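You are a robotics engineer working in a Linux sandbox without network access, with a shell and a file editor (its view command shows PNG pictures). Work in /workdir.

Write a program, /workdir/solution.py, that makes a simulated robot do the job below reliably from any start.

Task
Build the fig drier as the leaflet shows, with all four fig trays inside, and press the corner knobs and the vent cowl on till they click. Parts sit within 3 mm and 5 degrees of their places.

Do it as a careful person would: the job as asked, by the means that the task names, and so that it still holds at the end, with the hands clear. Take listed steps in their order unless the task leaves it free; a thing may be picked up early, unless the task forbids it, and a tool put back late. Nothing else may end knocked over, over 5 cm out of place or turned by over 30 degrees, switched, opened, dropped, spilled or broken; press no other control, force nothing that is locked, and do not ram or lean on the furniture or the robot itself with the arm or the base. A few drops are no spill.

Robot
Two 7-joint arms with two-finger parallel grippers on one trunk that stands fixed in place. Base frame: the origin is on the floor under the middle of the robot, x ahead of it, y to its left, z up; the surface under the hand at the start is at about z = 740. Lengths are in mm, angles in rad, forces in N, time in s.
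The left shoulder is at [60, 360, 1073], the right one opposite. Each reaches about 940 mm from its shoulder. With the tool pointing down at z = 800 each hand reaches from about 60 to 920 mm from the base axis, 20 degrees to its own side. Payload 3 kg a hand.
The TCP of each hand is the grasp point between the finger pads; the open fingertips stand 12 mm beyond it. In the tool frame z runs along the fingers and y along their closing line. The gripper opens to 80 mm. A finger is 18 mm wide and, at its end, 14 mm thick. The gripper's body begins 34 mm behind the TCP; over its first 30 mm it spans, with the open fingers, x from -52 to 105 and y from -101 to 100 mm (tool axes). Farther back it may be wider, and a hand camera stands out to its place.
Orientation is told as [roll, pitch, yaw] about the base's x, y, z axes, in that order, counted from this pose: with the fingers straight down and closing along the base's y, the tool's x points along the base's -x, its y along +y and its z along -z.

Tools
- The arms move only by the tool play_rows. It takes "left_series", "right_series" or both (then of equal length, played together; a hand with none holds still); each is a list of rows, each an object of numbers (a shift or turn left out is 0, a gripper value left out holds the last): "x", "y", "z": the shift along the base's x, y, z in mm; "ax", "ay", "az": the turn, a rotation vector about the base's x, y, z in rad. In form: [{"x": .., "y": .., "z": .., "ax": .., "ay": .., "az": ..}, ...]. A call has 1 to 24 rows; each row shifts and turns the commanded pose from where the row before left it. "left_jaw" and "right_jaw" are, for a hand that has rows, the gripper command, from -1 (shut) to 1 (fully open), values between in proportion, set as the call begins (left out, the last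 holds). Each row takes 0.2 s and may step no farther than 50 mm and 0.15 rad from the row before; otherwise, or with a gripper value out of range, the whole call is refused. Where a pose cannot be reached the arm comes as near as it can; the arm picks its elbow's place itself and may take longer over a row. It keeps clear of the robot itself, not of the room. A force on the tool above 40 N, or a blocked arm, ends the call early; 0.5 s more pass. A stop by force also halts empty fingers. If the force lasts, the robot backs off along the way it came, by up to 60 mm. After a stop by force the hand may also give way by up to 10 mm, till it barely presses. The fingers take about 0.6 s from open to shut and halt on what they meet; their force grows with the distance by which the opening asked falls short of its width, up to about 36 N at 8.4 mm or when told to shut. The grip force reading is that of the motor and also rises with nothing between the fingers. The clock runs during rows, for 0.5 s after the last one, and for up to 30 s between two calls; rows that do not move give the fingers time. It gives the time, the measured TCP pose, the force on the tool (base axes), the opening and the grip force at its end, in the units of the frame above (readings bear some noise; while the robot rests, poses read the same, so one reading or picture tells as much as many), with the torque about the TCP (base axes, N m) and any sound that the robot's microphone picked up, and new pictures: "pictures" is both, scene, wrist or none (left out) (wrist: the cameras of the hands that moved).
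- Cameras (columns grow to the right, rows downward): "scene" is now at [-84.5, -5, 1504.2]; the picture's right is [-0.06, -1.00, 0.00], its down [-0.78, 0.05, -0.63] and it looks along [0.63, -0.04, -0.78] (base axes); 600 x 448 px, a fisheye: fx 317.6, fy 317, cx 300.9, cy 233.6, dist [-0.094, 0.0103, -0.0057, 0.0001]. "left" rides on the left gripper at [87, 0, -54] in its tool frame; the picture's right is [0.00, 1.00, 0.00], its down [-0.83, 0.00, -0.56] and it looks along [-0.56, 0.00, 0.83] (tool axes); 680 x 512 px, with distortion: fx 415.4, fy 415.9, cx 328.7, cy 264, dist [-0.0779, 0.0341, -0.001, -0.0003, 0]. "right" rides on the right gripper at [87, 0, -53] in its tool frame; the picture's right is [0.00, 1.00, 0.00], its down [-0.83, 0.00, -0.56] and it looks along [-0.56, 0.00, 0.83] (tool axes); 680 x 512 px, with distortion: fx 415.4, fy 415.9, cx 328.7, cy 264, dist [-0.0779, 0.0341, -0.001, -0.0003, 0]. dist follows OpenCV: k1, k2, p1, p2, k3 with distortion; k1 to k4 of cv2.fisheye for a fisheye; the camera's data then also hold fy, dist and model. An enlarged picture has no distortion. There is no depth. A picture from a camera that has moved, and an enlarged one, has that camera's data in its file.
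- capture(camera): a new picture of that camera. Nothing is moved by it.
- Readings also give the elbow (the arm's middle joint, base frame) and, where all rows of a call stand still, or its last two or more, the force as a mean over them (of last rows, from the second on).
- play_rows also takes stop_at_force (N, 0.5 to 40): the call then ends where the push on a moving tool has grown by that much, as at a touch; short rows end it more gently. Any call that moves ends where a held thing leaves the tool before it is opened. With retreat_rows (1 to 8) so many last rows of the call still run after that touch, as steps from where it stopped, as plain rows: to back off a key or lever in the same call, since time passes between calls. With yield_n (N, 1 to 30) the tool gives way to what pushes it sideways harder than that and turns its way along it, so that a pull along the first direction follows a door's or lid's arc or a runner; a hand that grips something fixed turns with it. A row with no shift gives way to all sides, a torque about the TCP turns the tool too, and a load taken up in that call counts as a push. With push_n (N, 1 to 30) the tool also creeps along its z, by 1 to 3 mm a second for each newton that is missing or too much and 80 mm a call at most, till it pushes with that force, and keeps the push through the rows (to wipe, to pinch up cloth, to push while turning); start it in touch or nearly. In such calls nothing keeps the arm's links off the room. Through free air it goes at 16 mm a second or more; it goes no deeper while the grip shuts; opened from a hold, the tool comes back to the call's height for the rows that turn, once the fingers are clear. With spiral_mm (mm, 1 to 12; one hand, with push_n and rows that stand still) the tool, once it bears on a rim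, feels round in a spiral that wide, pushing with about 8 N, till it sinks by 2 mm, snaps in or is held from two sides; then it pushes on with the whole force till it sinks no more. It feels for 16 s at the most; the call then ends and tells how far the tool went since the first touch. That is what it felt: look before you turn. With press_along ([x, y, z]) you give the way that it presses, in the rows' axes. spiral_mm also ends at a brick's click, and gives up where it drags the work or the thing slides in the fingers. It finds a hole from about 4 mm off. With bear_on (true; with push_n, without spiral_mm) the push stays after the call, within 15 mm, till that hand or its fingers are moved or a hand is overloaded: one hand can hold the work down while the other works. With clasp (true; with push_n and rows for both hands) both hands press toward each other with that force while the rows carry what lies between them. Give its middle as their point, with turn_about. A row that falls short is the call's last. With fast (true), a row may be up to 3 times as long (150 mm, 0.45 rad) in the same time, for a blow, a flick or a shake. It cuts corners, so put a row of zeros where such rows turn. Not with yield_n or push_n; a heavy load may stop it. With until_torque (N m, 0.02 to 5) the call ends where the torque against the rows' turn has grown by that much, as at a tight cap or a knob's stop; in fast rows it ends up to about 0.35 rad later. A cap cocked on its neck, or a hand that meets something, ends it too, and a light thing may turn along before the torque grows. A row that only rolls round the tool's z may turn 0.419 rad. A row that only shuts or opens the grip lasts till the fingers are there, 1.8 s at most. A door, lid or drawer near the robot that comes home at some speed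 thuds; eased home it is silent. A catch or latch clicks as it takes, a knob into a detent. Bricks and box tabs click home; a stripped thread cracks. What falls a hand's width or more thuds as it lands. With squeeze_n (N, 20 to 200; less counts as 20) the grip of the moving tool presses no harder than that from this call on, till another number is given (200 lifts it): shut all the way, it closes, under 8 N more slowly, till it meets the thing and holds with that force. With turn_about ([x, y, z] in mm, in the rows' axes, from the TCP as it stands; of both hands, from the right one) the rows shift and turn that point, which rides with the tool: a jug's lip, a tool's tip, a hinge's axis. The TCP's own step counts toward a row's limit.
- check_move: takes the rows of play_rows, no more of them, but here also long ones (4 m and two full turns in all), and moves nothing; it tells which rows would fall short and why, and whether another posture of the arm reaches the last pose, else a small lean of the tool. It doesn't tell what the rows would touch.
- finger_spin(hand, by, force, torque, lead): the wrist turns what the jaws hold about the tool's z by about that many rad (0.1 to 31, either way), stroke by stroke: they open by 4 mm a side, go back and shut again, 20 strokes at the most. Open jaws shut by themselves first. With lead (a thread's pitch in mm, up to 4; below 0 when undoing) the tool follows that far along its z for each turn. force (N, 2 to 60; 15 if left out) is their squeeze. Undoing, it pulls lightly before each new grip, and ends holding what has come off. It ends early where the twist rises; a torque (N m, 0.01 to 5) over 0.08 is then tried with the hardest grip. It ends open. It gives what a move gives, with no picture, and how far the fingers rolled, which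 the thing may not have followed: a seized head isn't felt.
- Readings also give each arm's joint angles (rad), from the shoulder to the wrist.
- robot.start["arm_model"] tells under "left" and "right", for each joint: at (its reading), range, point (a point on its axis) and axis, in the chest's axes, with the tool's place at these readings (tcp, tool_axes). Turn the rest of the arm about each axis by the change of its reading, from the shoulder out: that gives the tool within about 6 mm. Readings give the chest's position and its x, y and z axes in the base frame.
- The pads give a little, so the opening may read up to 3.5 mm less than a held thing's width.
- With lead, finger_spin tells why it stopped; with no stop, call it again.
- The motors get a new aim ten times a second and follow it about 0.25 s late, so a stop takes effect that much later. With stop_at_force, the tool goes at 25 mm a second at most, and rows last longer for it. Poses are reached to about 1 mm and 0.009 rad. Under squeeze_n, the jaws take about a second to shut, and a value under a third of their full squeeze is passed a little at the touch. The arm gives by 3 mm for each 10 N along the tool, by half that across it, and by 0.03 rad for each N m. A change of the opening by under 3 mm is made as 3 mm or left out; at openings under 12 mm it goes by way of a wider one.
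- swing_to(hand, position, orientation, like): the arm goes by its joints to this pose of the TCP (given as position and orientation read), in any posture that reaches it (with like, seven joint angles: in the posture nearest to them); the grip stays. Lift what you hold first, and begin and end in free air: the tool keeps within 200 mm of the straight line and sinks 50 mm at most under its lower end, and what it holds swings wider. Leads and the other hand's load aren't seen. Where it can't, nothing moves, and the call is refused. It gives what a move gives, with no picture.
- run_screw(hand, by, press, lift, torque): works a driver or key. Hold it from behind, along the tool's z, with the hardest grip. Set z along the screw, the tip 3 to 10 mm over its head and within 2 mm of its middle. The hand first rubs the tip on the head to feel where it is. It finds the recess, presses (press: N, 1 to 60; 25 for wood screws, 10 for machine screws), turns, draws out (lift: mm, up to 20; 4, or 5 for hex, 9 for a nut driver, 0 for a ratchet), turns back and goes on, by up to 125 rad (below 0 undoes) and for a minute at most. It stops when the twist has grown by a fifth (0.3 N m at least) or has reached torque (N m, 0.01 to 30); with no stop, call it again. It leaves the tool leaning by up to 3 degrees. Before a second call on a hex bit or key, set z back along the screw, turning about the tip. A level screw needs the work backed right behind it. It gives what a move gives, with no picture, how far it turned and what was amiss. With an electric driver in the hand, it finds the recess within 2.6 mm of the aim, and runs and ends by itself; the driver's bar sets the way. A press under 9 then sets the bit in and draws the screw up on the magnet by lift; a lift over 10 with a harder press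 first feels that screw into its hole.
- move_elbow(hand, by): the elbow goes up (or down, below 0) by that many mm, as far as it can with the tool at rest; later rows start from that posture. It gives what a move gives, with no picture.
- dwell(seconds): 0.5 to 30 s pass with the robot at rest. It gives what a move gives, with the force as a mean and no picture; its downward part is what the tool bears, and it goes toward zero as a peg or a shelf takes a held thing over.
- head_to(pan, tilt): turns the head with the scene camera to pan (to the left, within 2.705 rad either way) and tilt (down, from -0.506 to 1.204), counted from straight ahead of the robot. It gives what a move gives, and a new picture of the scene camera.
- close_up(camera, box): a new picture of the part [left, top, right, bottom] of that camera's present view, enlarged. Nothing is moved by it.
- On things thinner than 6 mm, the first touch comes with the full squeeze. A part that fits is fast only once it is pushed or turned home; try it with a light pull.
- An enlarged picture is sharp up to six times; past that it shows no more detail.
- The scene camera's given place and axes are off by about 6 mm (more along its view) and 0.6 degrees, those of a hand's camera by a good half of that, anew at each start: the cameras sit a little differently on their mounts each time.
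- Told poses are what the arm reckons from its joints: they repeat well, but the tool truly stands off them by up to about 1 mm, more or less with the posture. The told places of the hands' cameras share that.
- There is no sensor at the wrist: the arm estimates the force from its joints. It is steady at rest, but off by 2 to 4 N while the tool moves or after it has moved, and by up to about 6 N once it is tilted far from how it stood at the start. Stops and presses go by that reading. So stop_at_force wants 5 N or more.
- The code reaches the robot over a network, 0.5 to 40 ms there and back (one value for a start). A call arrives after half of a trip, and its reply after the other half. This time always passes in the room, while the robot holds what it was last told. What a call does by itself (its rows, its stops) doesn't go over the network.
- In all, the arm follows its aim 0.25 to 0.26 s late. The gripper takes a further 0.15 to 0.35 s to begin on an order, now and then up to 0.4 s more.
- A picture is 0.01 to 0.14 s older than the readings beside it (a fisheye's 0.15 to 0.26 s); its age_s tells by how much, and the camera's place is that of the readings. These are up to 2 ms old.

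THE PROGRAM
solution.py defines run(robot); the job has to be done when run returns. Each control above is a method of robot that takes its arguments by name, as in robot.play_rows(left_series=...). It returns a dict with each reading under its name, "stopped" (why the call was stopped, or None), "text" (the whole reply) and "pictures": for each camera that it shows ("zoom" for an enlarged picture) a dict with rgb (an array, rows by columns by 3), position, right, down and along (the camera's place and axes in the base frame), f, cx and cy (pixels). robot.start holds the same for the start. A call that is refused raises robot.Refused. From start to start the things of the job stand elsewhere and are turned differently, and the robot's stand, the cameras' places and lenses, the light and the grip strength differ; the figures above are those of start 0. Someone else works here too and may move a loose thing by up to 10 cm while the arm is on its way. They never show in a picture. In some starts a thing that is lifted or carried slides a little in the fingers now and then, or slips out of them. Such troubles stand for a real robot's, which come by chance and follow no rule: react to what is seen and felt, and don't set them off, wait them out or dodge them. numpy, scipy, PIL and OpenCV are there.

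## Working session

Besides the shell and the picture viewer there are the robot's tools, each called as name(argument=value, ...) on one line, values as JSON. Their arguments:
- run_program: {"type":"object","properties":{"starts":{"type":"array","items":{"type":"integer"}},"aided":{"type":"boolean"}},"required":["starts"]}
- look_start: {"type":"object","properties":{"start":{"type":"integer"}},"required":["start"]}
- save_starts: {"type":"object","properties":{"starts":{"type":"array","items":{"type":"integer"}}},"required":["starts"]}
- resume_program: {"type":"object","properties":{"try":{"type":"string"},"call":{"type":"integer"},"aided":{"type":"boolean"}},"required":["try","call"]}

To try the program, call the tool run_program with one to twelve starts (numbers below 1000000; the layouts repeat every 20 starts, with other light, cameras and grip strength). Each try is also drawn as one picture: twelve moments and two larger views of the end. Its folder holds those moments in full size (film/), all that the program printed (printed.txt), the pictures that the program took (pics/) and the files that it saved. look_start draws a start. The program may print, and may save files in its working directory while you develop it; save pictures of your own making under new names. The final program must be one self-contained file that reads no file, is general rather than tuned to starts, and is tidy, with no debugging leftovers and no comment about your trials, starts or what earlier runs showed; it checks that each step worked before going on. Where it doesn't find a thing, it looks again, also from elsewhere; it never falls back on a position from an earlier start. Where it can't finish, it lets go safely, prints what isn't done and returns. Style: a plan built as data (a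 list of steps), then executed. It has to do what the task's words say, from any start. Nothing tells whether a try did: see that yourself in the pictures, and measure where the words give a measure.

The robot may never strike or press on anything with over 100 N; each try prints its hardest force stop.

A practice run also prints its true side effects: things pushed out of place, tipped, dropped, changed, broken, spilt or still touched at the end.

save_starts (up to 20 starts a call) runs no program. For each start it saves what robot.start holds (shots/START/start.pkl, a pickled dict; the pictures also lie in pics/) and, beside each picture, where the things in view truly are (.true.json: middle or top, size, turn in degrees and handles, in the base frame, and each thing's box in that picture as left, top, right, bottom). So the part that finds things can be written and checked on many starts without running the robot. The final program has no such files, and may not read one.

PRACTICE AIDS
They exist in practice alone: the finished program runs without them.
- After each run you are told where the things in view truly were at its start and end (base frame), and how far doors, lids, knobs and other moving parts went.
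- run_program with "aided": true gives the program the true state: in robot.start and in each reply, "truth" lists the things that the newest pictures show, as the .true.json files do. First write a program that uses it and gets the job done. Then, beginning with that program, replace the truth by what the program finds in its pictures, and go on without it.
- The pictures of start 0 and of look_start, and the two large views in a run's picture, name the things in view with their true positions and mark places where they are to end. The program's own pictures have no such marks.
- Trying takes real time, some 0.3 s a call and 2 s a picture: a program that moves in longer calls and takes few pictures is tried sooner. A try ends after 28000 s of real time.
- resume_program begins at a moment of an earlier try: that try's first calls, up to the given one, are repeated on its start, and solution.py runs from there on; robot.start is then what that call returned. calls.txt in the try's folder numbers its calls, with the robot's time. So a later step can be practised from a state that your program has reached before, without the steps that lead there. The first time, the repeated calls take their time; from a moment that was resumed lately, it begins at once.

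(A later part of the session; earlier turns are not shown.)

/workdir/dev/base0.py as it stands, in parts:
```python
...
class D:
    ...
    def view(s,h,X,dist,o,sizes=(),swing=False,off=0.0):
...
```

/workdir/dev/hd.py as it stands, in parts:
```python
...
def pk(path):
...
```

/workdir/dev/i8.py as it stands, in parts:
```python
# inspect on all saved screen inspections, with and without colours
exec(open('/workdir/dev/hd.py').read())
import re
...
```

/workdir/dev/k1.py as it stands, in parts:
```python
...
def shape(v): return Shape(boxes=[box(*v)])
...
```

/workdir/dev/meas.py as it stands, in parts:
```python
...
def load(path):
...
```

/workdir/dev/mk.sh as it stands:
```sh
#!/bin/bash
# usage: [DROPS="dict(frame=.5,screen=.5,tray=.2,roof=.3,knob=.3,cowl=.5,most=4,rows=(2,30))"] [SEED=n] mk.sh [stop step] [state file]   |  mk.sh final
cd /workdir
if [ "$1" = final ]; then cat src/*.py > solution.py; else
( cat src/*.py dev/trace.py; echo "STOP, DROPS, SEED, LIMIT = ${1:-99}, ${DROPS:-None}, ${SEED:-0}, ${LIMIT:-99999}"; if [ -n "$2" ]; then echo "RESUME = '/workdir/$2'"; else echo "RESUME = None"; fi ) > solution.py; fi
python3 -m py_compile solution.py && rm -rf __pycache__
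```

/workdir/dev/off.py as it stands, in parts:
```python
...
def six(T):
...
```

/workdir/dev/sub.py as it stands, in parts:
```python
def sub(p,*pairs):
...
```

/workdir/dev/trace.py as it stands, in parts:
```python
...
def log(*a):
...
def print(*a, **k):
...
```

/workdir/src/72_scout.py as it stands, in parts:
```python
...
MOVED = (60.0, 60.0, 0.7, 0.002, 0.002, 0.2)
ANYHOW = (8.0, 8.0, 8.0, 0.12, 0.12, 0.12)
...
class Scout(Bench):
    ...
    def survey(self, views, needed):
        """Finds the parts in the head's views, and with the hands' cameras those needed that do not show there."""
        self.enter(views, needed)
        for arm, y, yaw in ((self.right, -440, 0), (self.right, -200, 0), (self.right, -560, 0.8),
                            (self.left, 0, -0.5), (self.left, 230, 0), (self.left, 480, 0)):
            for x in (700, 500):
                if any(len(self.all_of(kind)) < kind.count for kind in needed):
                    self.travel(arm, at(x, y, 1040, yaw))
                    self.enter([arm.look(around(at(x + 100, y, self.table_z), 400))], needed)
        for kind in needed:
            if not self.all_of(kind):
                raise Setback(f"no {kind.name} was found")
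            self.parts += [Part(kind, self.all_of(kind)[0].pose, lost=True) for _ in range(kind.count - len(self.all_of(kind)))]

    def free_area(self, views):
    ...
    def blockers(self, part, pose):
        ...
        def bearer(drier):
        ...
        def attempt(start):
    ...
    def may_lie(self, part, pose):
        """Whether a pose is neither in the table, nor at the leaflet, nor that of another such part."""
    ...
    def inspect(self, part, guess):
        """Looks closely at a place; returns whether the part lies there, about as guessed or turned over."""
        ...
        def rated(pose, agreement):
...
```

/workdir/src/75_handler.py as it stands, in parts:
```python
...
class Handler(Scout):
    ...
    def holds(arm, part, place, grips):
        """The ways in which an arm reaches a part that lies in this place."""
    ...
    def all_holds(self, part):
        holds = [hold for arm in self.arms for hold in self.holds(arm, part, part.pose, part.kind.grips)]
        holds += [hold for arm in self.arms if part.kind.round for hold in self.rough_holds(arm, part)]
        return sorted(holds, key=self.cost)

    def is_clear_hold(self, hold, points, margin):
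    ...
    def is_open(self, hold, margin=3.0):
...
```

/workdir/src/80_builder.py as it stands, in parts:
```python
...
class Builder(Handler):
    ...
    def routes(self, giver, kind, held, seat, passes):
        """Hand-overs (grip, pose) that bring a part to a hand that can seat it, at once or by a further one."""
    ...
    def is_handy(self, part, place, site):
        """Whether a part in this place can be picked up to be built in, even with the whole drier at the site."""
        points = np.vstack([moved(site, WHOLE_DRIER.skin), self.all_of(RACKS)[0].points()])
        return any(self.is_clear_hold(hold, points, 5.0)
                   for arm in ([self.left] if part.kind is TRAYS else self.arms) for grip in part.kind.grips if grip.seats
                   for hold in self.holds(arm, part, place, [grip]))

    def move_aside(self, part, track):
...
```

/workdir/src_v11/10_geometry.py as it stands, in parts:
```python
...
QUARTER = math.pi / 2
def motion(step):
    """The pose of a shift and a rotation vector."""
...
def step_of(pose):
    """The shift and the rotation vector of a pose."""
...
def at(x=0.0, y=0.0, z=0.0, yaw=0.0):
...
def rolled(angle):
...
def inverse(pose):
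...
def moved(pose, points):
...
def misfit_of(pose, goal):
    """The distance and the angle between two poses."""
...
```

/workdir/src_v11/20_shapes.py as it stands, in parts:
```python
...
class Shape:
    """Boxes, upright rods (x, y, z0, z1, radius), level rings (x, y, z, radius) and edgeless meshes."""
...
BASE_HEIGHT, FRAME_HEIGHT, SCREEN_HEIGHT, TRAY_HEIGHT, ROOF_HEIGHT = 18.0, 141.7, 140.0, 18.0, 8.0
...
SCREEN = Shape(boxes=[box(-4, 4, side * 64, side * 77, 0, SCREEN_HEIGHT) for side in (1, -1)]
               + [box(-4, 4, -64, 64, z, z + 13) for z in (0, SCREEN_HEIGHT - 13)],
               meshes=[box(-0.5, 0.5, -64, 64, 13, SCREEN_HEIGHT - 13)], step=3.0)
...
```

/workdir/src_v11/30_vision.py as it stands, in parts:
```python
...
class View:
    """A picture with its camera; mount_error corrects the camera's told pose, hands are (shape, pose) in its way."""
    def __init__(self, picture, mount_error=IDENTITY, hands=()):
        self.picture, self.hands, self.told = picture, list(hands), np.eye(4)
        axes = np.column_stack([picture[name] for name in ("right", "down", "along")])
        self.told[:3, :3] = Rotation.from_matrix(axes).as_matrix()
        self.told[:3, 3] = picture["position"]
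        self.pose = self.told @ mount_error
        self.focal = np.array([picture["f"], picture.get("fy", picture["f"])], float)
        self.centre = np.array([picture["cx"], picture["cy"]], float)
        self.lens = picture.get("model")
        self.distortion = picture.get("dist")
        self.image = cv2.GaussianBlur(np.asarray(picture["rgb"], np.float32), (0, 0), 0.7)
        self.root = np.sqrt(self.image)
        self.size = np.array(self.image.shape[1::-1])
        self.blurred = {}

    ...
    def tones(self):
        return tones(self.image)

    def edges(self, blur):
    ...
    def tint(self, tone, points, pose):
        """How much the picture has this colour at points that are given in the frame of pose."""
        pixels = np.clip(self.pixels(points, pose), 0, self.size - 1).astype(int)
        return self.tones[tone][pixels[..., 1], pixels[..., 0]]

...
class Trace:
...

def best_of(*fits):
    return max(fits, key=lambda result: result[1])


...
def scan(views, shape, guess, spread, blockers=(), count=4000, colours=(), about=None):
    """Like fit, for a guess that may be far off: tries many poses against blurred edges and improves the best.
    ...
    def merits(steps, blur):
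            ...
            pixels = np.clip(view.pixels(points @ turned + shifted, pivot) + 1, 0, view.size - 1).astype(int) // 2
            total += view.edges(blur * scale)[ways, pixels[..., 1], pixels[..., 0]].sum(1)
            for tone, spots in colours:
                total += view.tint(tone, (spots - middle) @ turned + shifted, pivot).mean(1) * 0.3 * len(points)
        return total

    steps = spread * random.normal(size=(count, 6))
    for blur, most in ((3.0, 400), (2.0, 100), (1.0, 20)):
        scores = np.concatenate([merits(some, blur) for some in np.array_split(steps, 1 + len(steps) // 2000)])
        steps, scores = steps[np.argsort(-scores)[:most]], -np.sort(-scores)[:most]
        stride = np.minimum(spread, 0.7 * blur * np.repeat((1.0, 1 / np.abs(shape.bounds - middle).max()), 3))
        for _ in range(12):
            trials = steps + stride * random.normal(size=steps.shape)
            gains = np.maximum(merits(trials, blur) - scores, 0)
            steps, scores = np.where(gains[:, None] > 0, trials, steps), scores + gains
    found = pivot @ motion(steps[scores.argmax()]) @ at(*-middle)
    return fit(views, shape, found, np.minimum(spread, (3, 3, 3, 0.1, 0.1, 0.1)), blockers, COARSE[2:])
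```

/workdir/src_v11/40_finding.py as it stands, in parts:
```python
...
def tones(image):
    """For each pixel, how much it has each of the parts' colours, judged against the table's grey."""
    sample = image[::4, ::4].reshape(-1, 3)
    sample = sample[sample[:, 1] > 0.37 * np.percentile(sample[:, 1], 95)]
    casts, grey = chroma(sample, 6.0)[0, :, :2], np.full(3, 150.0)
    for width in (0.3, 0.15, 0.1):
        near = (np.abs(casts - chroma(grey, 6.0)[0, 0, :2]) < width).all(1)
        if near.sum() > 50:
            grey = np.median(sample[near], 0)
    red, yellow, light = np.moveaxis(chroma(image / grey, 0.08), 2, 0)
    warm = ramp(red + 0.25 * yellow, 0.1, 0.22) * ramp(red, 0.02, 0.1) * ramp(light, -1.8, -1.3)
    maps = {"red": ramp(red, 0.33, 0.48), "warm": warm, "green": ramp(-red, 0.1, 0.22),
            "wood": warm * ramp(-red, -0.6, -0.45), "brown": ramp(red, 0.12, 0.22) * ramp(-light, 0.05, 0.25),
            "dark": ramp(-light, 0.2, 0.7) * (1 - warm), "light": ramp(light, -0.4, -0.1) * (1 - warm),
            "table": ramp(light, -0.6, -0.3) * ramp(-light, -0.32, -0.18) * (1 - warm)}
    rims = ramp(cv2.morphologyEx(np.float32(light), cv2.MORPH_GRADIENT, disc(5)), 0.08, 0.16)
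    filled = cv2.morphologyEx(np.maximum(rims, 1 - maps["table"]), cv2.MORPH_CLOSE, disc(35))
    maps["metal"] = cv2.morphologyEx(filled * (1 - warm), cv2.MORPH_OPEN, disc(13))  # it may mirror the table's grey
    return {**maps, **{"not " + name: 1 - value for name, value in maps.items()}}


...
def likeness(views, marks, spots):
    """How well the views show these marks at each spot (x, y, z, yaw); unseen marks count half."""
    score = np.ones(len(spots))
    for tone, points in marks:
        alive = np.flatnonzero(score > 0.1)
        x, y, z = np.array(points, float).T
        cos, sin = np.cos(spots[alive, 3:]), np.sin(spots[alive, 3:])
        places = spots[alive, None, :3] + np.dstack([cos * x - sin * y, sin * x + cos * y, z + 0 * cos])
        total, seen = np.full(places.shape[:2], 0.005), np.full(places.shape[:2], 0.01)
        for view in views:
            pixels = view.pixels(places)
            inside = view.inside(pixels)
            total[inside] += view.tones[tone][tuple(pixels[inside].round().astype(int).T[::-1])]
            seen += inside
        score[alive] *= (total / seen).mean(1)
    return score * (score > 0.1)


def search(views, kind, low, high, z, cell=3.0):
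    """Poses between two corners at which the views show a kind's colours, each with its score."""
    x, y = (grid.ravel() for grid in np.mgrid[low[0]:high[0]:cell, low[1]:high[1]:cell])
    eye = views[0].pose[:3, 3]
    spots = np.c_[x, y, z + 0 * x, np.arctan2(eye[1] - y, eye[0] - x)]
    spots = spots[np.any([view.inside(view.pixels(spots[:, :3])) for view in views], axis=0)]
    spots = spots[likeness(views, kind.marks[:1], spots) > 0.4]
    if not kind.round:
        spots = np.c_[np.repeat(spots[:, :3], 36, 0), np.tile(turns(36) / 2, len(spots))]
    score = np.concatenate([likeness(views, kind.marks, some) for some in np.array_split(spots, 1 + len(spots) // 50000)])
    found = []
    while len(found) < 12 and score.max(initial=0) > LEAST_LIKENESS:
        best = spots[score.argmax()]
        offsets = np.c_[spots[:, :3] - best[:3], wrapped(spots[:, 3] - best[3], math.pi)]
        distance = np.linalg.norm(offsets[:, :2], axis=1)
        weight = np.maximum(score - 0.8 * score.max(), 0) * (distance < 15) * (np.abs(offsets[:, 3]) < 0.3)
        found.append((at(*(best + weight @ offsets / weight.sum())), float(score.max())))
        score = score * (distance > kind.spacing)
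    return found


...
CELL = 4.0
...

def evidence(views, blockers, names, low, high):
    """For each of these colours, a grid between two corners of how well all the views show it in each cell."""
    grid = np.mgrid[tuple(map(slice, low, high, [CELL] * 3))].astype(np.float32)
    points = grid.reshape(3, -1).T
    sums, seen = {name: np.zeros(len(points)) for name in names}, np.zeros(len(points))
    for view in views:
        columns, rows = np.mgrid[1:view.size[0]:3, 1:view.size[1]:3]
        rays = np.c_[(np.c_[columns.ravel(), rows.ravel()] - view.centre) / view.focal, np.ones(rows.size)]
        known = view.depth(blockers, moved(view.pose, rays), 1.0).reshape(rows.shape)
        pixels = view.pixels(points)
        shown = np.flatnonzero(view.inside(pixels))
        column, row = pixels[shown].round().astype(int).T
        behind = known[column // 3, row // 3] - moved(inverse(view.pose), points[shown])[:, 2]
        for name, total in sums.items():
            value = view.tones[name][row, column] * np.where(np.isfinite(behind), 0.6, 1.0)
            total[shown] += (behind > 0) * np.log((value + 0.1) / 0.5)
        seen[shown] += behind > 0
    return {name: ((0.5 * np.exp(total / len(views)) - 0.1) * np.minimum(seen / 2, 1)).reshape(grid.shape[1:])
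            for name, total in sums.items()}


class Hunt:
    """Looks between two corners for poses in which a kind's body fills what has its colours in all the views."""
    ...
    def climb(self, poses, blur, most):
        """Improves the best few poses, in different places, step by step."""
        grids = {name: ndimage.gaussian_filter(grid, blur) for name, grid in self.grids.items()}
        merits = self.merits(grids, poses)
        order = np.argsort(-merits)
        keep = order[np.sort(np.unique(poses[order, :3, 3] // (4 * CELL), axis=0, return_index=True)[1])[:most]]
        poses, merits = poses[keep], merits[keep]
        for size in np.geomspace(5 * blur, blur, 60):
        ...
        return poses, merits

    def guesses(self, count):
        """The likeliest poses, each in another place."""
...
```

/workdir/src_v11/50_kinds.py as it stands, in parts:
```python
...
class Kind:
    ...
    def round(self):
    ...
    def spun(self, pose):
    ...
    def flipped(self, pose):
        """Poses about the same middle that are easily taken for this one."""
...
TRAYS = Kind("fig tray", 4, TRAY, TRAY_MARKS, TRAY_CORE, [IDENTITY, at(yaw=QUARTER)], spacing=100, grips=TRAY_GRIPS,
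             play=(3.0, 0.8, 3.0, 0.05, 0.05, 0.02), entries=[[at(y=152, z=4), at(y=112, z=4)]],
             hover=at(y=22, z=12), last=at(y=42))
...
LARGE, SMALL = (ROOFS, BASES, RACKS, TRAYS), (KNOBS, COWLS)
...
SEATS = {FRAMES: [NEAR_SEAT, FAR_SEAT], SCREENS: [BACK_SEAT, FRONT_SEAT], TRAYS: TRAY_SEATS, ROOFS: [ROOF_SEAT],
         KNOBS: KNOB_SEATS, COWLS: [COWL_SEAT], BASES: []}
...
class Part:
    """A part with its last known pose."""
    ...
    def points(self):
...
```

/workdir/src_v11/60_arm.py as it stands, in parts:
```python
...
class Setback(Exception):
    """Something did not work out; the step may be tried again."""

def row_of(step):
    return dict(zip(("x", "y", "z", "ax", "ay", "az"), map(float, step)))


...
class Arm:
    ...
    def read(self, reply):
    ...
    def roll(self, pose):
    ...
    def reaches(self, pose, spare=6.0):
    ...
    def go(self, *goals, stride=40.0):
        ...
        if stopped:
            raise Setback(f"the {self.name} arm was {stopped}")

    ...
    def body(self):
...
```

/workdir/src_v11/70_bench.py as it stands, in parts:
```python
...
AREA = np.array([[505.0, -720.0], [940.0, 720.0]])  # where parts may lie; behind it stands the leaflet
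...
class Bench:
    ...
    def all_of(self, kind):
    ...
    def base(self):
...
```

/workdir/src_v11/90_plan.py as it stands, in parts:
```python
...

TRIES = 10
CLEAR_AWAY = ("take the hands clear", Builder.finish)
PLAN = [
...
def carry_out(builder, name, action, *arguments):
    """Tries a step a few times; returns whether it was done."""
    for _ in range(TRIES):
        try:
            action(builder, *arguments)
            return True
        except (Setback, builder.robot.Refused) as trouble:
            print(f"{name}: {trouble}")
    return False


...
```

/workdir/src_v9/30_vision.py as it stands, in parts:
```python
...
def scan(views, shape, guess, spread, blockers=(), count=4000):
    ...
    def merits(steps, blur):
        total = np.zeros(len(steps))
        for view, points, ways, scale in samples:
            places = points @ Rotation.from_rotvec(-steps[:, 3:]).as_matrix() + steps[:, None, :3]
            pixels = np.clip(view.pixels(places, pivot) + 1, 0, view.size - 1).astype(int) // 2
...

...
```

```bash
cd /workdir && cat > dev/mem.py <<'E'
exec(open('/workdir/dev/hd.py').read())
import tracemalloc,resource
print('rss',resource.getrusage(0).ru_maxrss//1024)
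tracemalloc.start()
def rep(n):
    c,p=tracemalloc.get_traced_memory(); print(n,'now',c>>20,'peak',p>>20,'%.1fs'%(time.process_time()-rep.t)); tracemalloc.reset_peak(); rep.t=time.process_time()
rep.t=time.process_time()
d=pk('058_start96/hunt0351'); b,part,views=d['b'],d['part'],d['views']; rep('load')
for v in views: v.tones
rep('tones')
spot=d['point'][:2]
low, high = np.maximum(spot - 260, AREA[0] - 60), np.minimum(spot + 260, AREA[1] + 60)
h=Hunt(views,b.blockers(part,at(*spot)),part.kind,np.r_[low,b.table_z-CELL],np.r_[high,b.table_z+310]); rep('evidence')
print([six(g)[[0,1,2,5]] for g in h.guesses(2)]); rep('guesses')
del h,d,views
import PIL.Image
V=[]
for f in sorted(glob.glob('/workdir/runs/058_start96/pics/00[0-9]*zoom*.png'))[:3]:
    j=json.load(open(f[:-4]+'.json')); j['rgb']=np.array(PIL.Image.open(f).convert('RGB')); V.append(View(j))
rep('views'); print(len(V),V[0].size)
for k in LARGE+SMALL: r=search(V,k,AREA[0],AREA[1],740.); rep(k.name+' %d'%len(r))
E
ls runs/058_start96/pics | head -12; python3 dev/mem.py 2>&1 | tail -16 | cut -c1-200
```

```text
000_left.json
000_left.png
000_right.json
000_right.png
000_scene.json
000_scene.png
004_scene.json
004_scene.png
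005_zoom.json
005_zoom.png
006_zoom.json
006_zoom.png
rss 103
load now 80 peak 84 0.1s
tones now 248 peak 255 0.4s
evidence now 265 peak 423 2.7s
[array([620.5 , 251.21, 739.13,   4.85]), array([622.47, 211.62, 743.77,   3.79])]
guesses now 265 peak 329 0.6s
views now 81 peak 265 0.1s
3 [600 600]
drier roof 1 now 156 peak 236 1.5s
drier base 2 now 156 peak 215 1.8s
rack 1 now 156 peak 250 2.8s
fig tray 8 now 156 peak 222 1.9s
corner knob 12 now 156 peak 170 0.2s
vent cowl 12 now 156 peak 206 0.3s
```

```bash
cd /workdir && grep -n "\.image\b\|\.tones\b" src/*.py dev/trace.py | cut -c1-170; python3 - <<'E'
exec(open('dev/sub.py').read())
sub('src/30_vision.py',
("""        self.image = cv2.GaussianBlur(np.asarray(picture["rgb"], np.float32), (0, 0), 0.7)
        self.root = np.sqrt(self.image)
        self.size = np.array(self.image.shape[1::-1])
""","""        self.root = np.sqrt(cv2.GaussianBlur(np.asarray(picture["rgb"], np.float32), (0, 0), 0.7))
        self.size = np.array(self.root.shape[1::-1])
"""),
("""        return tones(self.image)
""","""        return tones(self.root ** 2)

    def tone(self, name, columns, rows):
        \"\"\"How much these pixels have a colour, or, for "not" and a colour, lack it.\"\"\"
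        values = self.tones[name.removeprefix("not ")][rows, columns]
        return 1 - values if name.startswith("not ") else values
"""),
("self.tones[tone][pixels[..., 1], pixels[..., 0]]","self.tone(tone, pixels[..., 0], pixels[..., 1])"))
sub('src/40_finding.py',
("""    return {**maps, **{"not " + name: 1 - value for name, value in maps.items()}}
""","    return maps\n"),
("view.tones[tone][tuple(pixels[inside].round().astype(int).T[::-1])]","view.tone(tone, *pixels[inside].round().astype(int).T)"),
("1 + len(spots) // 50000","1 + len(spots) // 10000"),
("""        pixels = view.pixels(points)
        shown = np.flatnonzero(view.inside(pixels))
        column, row = pixels[shown].round().astype(int).T
        behind = known[column // 3, row // 3] - moved(inverse(view.pose), points[shown])[:, 2]
        for name, total in sums.items():
            value = view.tones[name][row, column] * np.where(np.isfinite(behind), 0.6, 1.0)
            total[shown] += (behind > 0) * np.log((value + 0.1) / 0.5)
        seen[shown] += behind > 0
""","""        for some in np.array_split(np.arange(len(points)), 20):
            pixels = view.pixels(points[some])
            inside = view.inside(pixels)
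            shown, (column, row) = some[inside], pixels[inside].round().astype(int).T
            behind = known[column // 3, row // 3] - moved(inverse(view.pose), points[shown])[:, 2]
            for name, total in sums.items():
                value = view.tone(name, column, row) * np.where(np.isfinite(behind), 0.6, 1.0)
                total[shown] += (behind > 0) * np.log((value + 0.1) / 0.5)
            seen[shown] += behind > 0
"""),
("""        merits = self.merits(grids, poses)
        order""","""        merits = np.concatenate([self.merits(grids, some) for some in np.array_split(poses, 1 + len(poses) // 5000)])
        order"""))
E
python3 dev/mem.py 2>&1 | tail -16 | cut -c1-200; cat /tmp/k1.txt | cut -c1-200
```

```text
src/30_vision.py:17:        self.image = cv2.GaussianBlur(np.asarray(picture["rgb"], np.float32), (0, 0), 0.7)
src/30_vision.py:18:        self.root = np.sqrt(self.image)
src/30_vision.py:19:        self.size = np.array(self.image.shape[1::-1])
src/30_vision.py:24:        return tones(self.image)
src/30_vision.py:76:        return self.tones[tone][pixels[..., 1], pixels[..., 0]]
src/40_finding.py:79:            total[inside] += view.tones[tone][tuple(pixels[inside].round().astype(int).T[::-1])]
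src/40_finding.py:147:            value = view.tones[name][row, column] * np.where(np.isfinite(behind), 0.6, 1.0)
rss 103
load now 45 peak 52 0.1s
tones now 128 peak 141 0.4s
evidence now 145 peak 211 1.3s
[array([620.5 , 251.21, 739.13,   4.85]), array([622.47, 211.62, 743.77,   3.79])]
guesses now 145 peak 176 0.5s
views now 45 peak 145 0.1s
3 [600 600]
drier roof 1 now 82 peak 130 1.5s
drier base 2 now 82 peak 142 1.7s
rack 1 now 82 peak 177 2.9s
fig tray 8 now 82 peak 124 1.9s
corner knob 12 now 82 peak 97 0.2s
vent cowl 12 now 82 peak 133 0.3s
100 ok 23s grips 24  
101 ok 18s grips 25  
102 ok 17s grips 26  ['side frame-drier roof pick<bring_nearer<<genexpr><fetch', 'side frame-side frame cross<hand_over<pass_on<take', 'side frame-side frame pick<bring_nearer<<genexpr><fetch']
```

```bash
cd /workdir && dev/mk.sh final && awk 'length>120{print FILENAME": "FNR": "length": "$0}' src/*.py | cut -c1-190; cat /tmp/k1.txt | cut -c1-200
```

```text
src/20_shapes.py: 67: 128:         return float(np.any([((points > low + 1.5) & (points < high - 1.5)).all(1) for low, high in self.boxes], axis=0).mean())
src/30_vision.py: 37: 123:             self.blurred[blur] = np.array([cv2.GaussianBlur(edge, (0, 0), blur - 0.5) - cv2.blur(edge, (6 * blur + 3,) * 2)
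src/30_vision.py: 197: 122:         total, turned, shifted = np.zeros(len(steps)), Rotation.from_rotvec(-steps[:, 3:]).as_matrix(), steps[:, None, :3]
src/40_finding.py: 94: 122:     score = np.concatenate([likeness(views, kind.marks, some) for some in np.array_split(spots, 1 + len(spots) // 10000)])
src/50_kinds.py: 67: 122:         return self.spun(pose) + (self.spun(pose @ at(z=SCREEN_HEIGHT) @ rolled(math.pi)) if self.shape is SCREEN else [])
src/50_kinds.py: 118: 122:     return [at(side * across, along, FRAME_HEIGHT - depth) @ motion([0, 0, 0, -rake, side * lean, 0]) @ at(-4 * side, -77)
src/60_arm.py: 96: 125:         count = math.ceil(max(np.linalg.norm(change[:3]) / stride, (np.linalg.norm(change[3:6]) + abs(change[6])) / turn, 1))
src/60_arm.py: 215: 123:         return View(picture, error, [(Shape(meshes=self.body().boxes[:6]), self.pose), (self.mate.body(), self.mate.pose)])
src/72_scout.py: 78: 128:             self.parts += [Part(kind, self.all_of(kind)[0].pose, lost=True) for _ in range(kind.count - len(self.all_of(kind)))]
src/72_scout.py: 142: 121:             guesses += [scan(views, shape, guess, spread, blockers, 40000)[0] for spread in (np.divide(MOVED, 2), MOVED)]
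src/72_scout.py: 178: 122:         """Measures the drier and a part at it together, with both hands' cameras; returns the part's pose on the base."""
src/72_scout.py: 211: 122:                 slid = scan([near, far], kind.shape, bearer(drier) @ lie, spread, [(shape, drier)], 4000, kind.colours)[0]
src/72_scout.py: 212: 122:                 other = attempt(np.r_[unknowns[:6], step_of(inverse(bearer(drier)) @ slid @ inverse(lie)), unknowns[12:]])
src/72_scout.py: 264: 122:             found = [scan(views, kind.shape, start, ANYHOW, blockers, 4000, kind.colours) for start in kind.flipped(pose)]
src/72_scout.py: 277: 124:         seats = sorted((self.base.pose @ seat for seat in SEATS[part.kind]), key=lambda pose: misfit_of(part.pose, pose)[0])
src/72_scout.py: 291: 121:             if any(self.may_lie(part, guess) and self.inspect(part, guess) for guess in hunt.guesses(3 * part.searches)):
src/75_handler.py: 169: 124:         spots = [at(x, y, self.table_z, yaw) for x in np.arange(low[0], high[0], 15) for y in np.arange(low[1], high[1], 15)
src/80_builder.py: 45: 123:                  if all(arm.reaches(base @ pose @ shift @ grip.pose, spare) for shift in (entry[0], entry[-1], kind.last))]
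src/80_builder.py: 85: 127:             if self.is_open(hold) and any(any(self.routes(hold.arm, kind, hold.grip.pose, seat, passes)) for passes in (1, 2)):
src/80_builder.py: 145: 126:             if not any(self.is_open(hold) for arm in self.arms for hold in self.holds(arm, part, part.pose, part.kind.grips)):
src/80_builder.py: 164: 124:                     cost += sum(400 for holds in chances if not any(self.is_clear_hold(hold, drier, 6.0) for hold in holds))
src/80_builder.py: 174: 122:                    for arm in ([self.left] if part.kind is TRAYS else self.arms) for grip in part.kind.grips if grip.seats
100 ok 23s grips 24  
101 ok 18s grips 25  
102 ok 17s grips 26  ['side frame-drier roof pick<bring_nearer<<genexpr><fetch', 'side frame-side frame cross<hand_over<pass_on<take', 'side frame-side frame pick<bring_nearer<<genexpr><fetch']
103 ok 11s grips 19  
104 ok 11s grips 20  
```

```bash
cd /workdir && sed -n 60,68p src/20_shapes.py && python3 - <<'E'
exec(open('dev/sub.py').read())
sub('src/20_shapes.py',
("""        return float(np.any([((points > low + 1.5) & (points < high - 1.5)).all(1) for low, high in self.boxes], axis=0).mean())
""","""        within = [((points > low + 1.5) & (points < high - 1.5)).all(1) for low, high in self.boxes]
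        return float(np.any(within, axis=0).mean())
"""))
sub('src/30_vision.py',
("""            self.blurred[blur] = np.array([cv2.GaussianBlur(edge, (0, 0), blur - 0.5) - cv2.blur(edge, (6 * blur + 3,) * 2)
                                           for edge in maps - np.roll(maps, 4, 0)])
""","""            nearby = (6 * blur + 3,) * 2
            self.blurred[blur] = np.array([cv2.GaussianBlur(edge, (0, 0), blur - 0.5) - cv2.blur(edge, nearby)
                                           for edge in maps - np.roll(maps, 4, 0)])
"""),
("""        total, turned, shifted = np.zeros(len(steps)), Rotation.from_rotvec(-steps[:, 3:]).as_matrix(), steps[:, None, :3]
""","""        total = np.zeros(len(steps))
        turned, shifted = Rotation.from_rotvec(-steps[:, 3:]).as_matrix(), steps[:, None, :3]
"""),
("np.concatenate([merits(some, blur) for some in np.array_split(steps, 1 + len(steps) // 2000)])","np.concatenate([merits(some, blur) for some in batches(steps, 2000)])"),
("""def best_of(*fits):""","""def batches(items, size):
    return np.array_split(items, 1 + len(items) // size)


def best_of(*fits):"""))
sub('src/40_finding.py',
("np.array_split(spots, 1 + len(spots) // 10000)","batches(spots, 10000)"),
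("np.array_split(np.arange(len(points)), 20)","batches(np.arange(len(points)), 60000)"),
("np.array_split(poses, 1 + len(poses) // 5000)","batches(poses, 5000)"))
sub('src/50_kinds.py',
("""        return self.spun(pose) + (self.spun(pose @ at(z=SCREEN_HEIGHT) @ rolled(math.pi)) if self.shape is SCREEN else [])
""","""        upside_down = pose @ at(z=SCREEN_HEIGHT) @ rolled(math.pi)
        return self.spun(pose) + (self.spun(upside_down) if self.shape is SCREEN else [])
"""),
("""    return [at(side * across, along, FRAME_HEIGHT - depth) @ motion([0, 0, 0, -rake, side * lean, 0]) @ at(-4 * side, -77)
""","""    corner = at(-4 * side, -77)
    return [at(side * across, along, FRAME_HEIGHT - depth) @ motion([0, 0, 0, -rake, side * lean, 0]) @ corner
"""))
sub('src/60_arm.py',
("""        count = math.ceil(max(np.linalg.norm(change[:3]) / stride, (np.linalg.norm(change[3:6]) + abs(change[6])) / turn, 1))
""","""        angle = np.linalg.norm(change[3:6]) + abs(change[6])
        count = math.ceil(max(np.linalg.norm(change[:3]) / stride, angle / turn, 1))
"""),
("""        return View(picture, error, [(Shape(meshes=self.body().boxes[:6]), self.pose), (self.mate.body(), self.mate.pose)])
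""","""        fingers = Shape(meshes=self.body().boxes[:6])
        return View(picture, error, [(fingers, self.pose), (self.mate.body(), self.mate.pose)])
"""),
("""def row_of(step):""","""class Knock(Setback):
    \"\"\"An arm has met something where its way should have been free.\"\"\"


def row_of(step):"""),
("""raise Setback(f"the {self.name} arm was {stopped}")""","""raise Knock(f"the {self.name} arm was {stopped}")"""))
sub('src/72_scout.py',
("""            if not self.all_of(kind):
                raise Setback(f"no {kind.name} was found")
            self.parts += [Part(kind, self.all_of(kind)[0].pose, lost=True) for _ in range(kind.count - len(self.all_of(kind)))]
""","""            found = self.all_of(kind)
            if not found:
                raise Setback(f"no {kind.name} was found")
            self.parts += [Part(kind, found[0].pose, lost=True) for _ in range(kind.count - len(found))]
"""),
("""            guesses += [scan(views, shape, guess, spread, blockers, 40000)[0] for spread in (np.divide(MOVED, 2), MOVED)]
""","""            guesses += [scan(views, shape, guess, np.multiply(MOVED, share), blockers, 40000)[0] for share in (0.5, 1)]
"""),
('"""Measures the drier and a part at it together, with both hands\' cameras; returns the part\'s pose on the base."""','"""Measures the drier and a part at it with both hands\' cameras; returns the part\'s pose on the base."""'),
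("""                slid = scan([near, far], kind.shape, bearer(drier) @ lie, spread, [(shape, drier)], 4000, kind.colours)[0]
                other = attempt(np.r_[unknowns[:6], step_of(inverse(bearer(drier)) @ slid @ inverse(lie)), unknowns[12:]])
""","""                bearing = bearer(drier)
                slid, _ = scan([near, far], kind.shape, bearing @ lie, spread, [(shape, drier)], colours=kind.colours)
                other = attempt(np.r_[unknowns[:6], step_of(inverse(bearing) @ slid @ inverse(lie)), unknowns[12:]])
"""),
("""            found = [scan(views, kind.shape, start, ANYHOW, blockers, 4000, kind.colours) for start in kind.flipped(pose)]
            pose, agreement = best_of((pose, agreement), *(rated(*result) for result in found))
""","""            found = [rated(*scan(views, kind.shape, start, ANYHOW, blockers, colours=kind.colours))
                     for start in kind.flipped(pose)]
            pose, agreement = best_of((pose, agreement), *found)
"""),
("""        seats = sorted((self.base.pose @ seat for seat in SEATS[part.kind]), key=lambda pose: misfit_of(part.pose, pose)[0])
""","""        seats = [self.base.pose @ seat for seat in SEATS[part.kind]]
        seats.sort(key=lambda pose: misfit_of(part.pose, pose)[0])
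"""),
("""            if any(self.may_lie(part, guess) and self.inspect(part, guess) for guess in hunt.guesses(3 * part.searches)):
""","""            if any(self.inspect(part, guess) for guess in hunt.guesses(3 * part.searches) if self.may_lie(part, guess)):
"""))
sub('src/75_handler.py',
("""        spots = [at(x, y, self.table_z, yaw) for x in np.arange(low[0], high[0], 15) for y in np.arange(low[1], high[1], 15)
                 for yaw in ((0.0,) if kind.round else (0.0, QUARTER))]
""","""        spots = [at(x, y, self.table_z, yaw) for x in np.arange(low[0], high[0], 15)
                 for y in np.arange(low[1], high[1], 15) for yaw in ((0.0,) if kind.round else (0.0, QUARTER))]
"""))
sub('src/80_builder.py',
("""                 if all(arm.reaches(base @ pose @ shift @ grip.pose, spare) for shift in (entry[0], entry[-1], kind.last))]
""","""                 if all(arm.reaches(base @ pose @ shift @ grip.pose, spare)
                        for shift in (entry[0], entry[-1], kind.last))]
"""),
("""            if self.is_open(hold) and any(any(self.routes(hold.arm, kind, hold.grip.pose, seat, passes)) for passes in (1, 2)):
""","""            if self.is_open(hold) and any(any(self.routes(hold.arm, kind, hold.grip.pose, seat, passes))
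                                          for passes in (1, 2)):
"""),
("""            if not any(self.is_open(hold) for arm in self.arms for hold in self.holds(arm, part, part.pose, part.kind.grips)):
""","""            holds = [hold for arm in self.arms for hold in self.holds(arm, part, part.pose, part.kind.grips)]
            if not any(map(self.is_open, holds)):
"""),
("""                    cost += sum(400 for holds in chances if not any(self.is_clear_hold(hold, drier, 6.0) for hold in holds))
""","""                    cost += sum(400 for holds in chances
                                if not any(self.is_clear_hold(hold, drier, 6.0) for hold in holds))
"""),
("""        return any(self.is_clear_hold(hold, points, 5.0)
                   for arm in ([self.left] if part.kind is TRAYS else self.arms) for grip in part.kind.grips if grip.seats
                   for hold in self.holds(arm, part, place, [grip]))
""","""        arms = [self.left] if part.kind is TRAYS else self.arms
        return any(self.is_clear_hold(hold, points, 5.0) for arm in arms for grip in part.kind.grips if grip.seats
                   for hold in self.holds(arm, part, place, [grip]))
"""))
sub('src/90_plan.py',
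("TRIES = 10\n","TRIES, MOST_KNOCKS = 10, 3  # in one step\n"),
("""    for _ in range(TRIES):
        try:
            action(builder, *arguments)
            return True
        except (Setback, builder.robot.Refused) as trouble:
            print(f"{name}: {trouble}")
    return False
""","""    tries = knocks = 0
    while tries < TRIES and knocks < MOST_KNOCKS:
        try:
            action(builder, *arguments)
            return True
        except (Setback, builder.robot.Refused) as trouble:
            print(f"{name}: {trouble}")
            tries, knocks = tries + 1, knocks + isinstance(trouble, Knock)
    return False
"""))
E
awk 'length>120{print FILENAME": "FNR": "length": "$0}' src/*.py | cut -c1-190; dev/mk.sh final; python3 dev/names.py; grep -h "passed its limit\|blocked" runs/04[1-9]*/printed.txt runs/05[0-5,7-8]*/printed.txt | cut -c1-140 | sort | uniq -c | sort -rn | head; grep -c "arm was" runs/04[1-9]*/printed.txt runs/05*/printed.txt | grep -v ":0"; cat /tmp/k1.txt | cut -c1-200
```

```text
    def gap(self, points):
        """How far the nearest of the points lies outside the shape's level outline."""
        return float((np.abs(points[..., :2]) - np.abs(self.bounds[:, :2]).max(0)).max(-1).min())

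    def share_of(self, points):
        """The share of the points that lies well within the boxes."""
        return float(np.any([((points > low + 1.5) & (points < high - 1.5)).all(1) for low, high in self.boxes], axis=0).mean())

undefined set()
unused {'__post_init__'}
unknown attrs set()
long [] lines 2368
runs/056_start90/printed.txt:9
100 ok 23s grips 24  
101 ok 18s grips 25  
102 ok 17s grips 26  ['side frame-drier roof pick<bring_nearer<<genexpr><fetch', 'side frame-side frame cross<hand_over<pass_on<take', 'side frame-side frame pick<bring_nearer<<genexpr><fetch']
103 ok 11s grips 19  
104 ok 11s grips 20  
105 CRASH ]), clear_sight=0.42, least_agreement=0.25, least_merit=0.1, room=10.0, colours=()), pose=array([[   0.  ,   -0.96,    0.28,  855.27],
       [   0.  ,    0.28,    0.96, -132.29],
       [  -1.  ,    0.  ,    0.  ,  761.  ],
       [   0.  ,    0.  ,    0.  ,    1.  ]]), holder=None, seat=array([[  1. ,  -0. ,   0. , -85.5],
       [  0. ,   1. ,   0. ,   0. ],
       [  0. ,   0. ,   1. ,  22. ],
       [  0. ,   0. ,   0. ,   1. ]]), lost=True, stray=True, doubts=0, searches=0, clicked=False)
 8s grips 4 ['drop side frame [876. -62.] tilt 1.6', '7: no side frame can be reached'] 
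106 CRASH ]), clear_sight=0.42, least_agreement=0.25, least_merit=0.1, room=10.0, colours=()), pose=array([[   0.  ,   -0.1 ,   -1.  , 1019.64],
       [   0.  ,    1.  ,   -0.1 , -114.27],
       [   1.  ,    0.  ,    0.  ,  748.  ],
       [   0.  ,    0.  ,    0.  ,    1.  ]]), holder=None, seat=array([[  1. ,  -0. ,   0. , -85.5],
       [  0. ,   1. ,   0. ,   0. ],
       [  0. ,   0. ,   1. ,  22. ],
       [  0. ,   0. ,   0. ,   1. ]]), lost=True, stray=True, doubts=0, searches=0, clicked=False)
 6s grips 4 ['moved drier base [637. 125.]', 'drop side frame [ 947. -121.] tilt 1.6', '7: no side frame can be reached'] 
107 ok 11s grips 17  
```

```bash
cd /workdir && pkill -f dev/kin.py; python3 dev/kin.py 3:4 2>&1 | tail -2 | cut -c1-200; python3 dev/mem.py 2>&1 | sed -n 4,6p | cut -c1-200; dev/mk.sh final; cp solution.py final_a.py
```

```text
3 ok 59s grips 18  
evidence now 145 peak 211 1.4s
[array([620.5 , 251.21, 739.13,   4.85]), array([622.47, 211.62, 743.77,   3.79])]
guesses now 145 peak 176 0.6s
```

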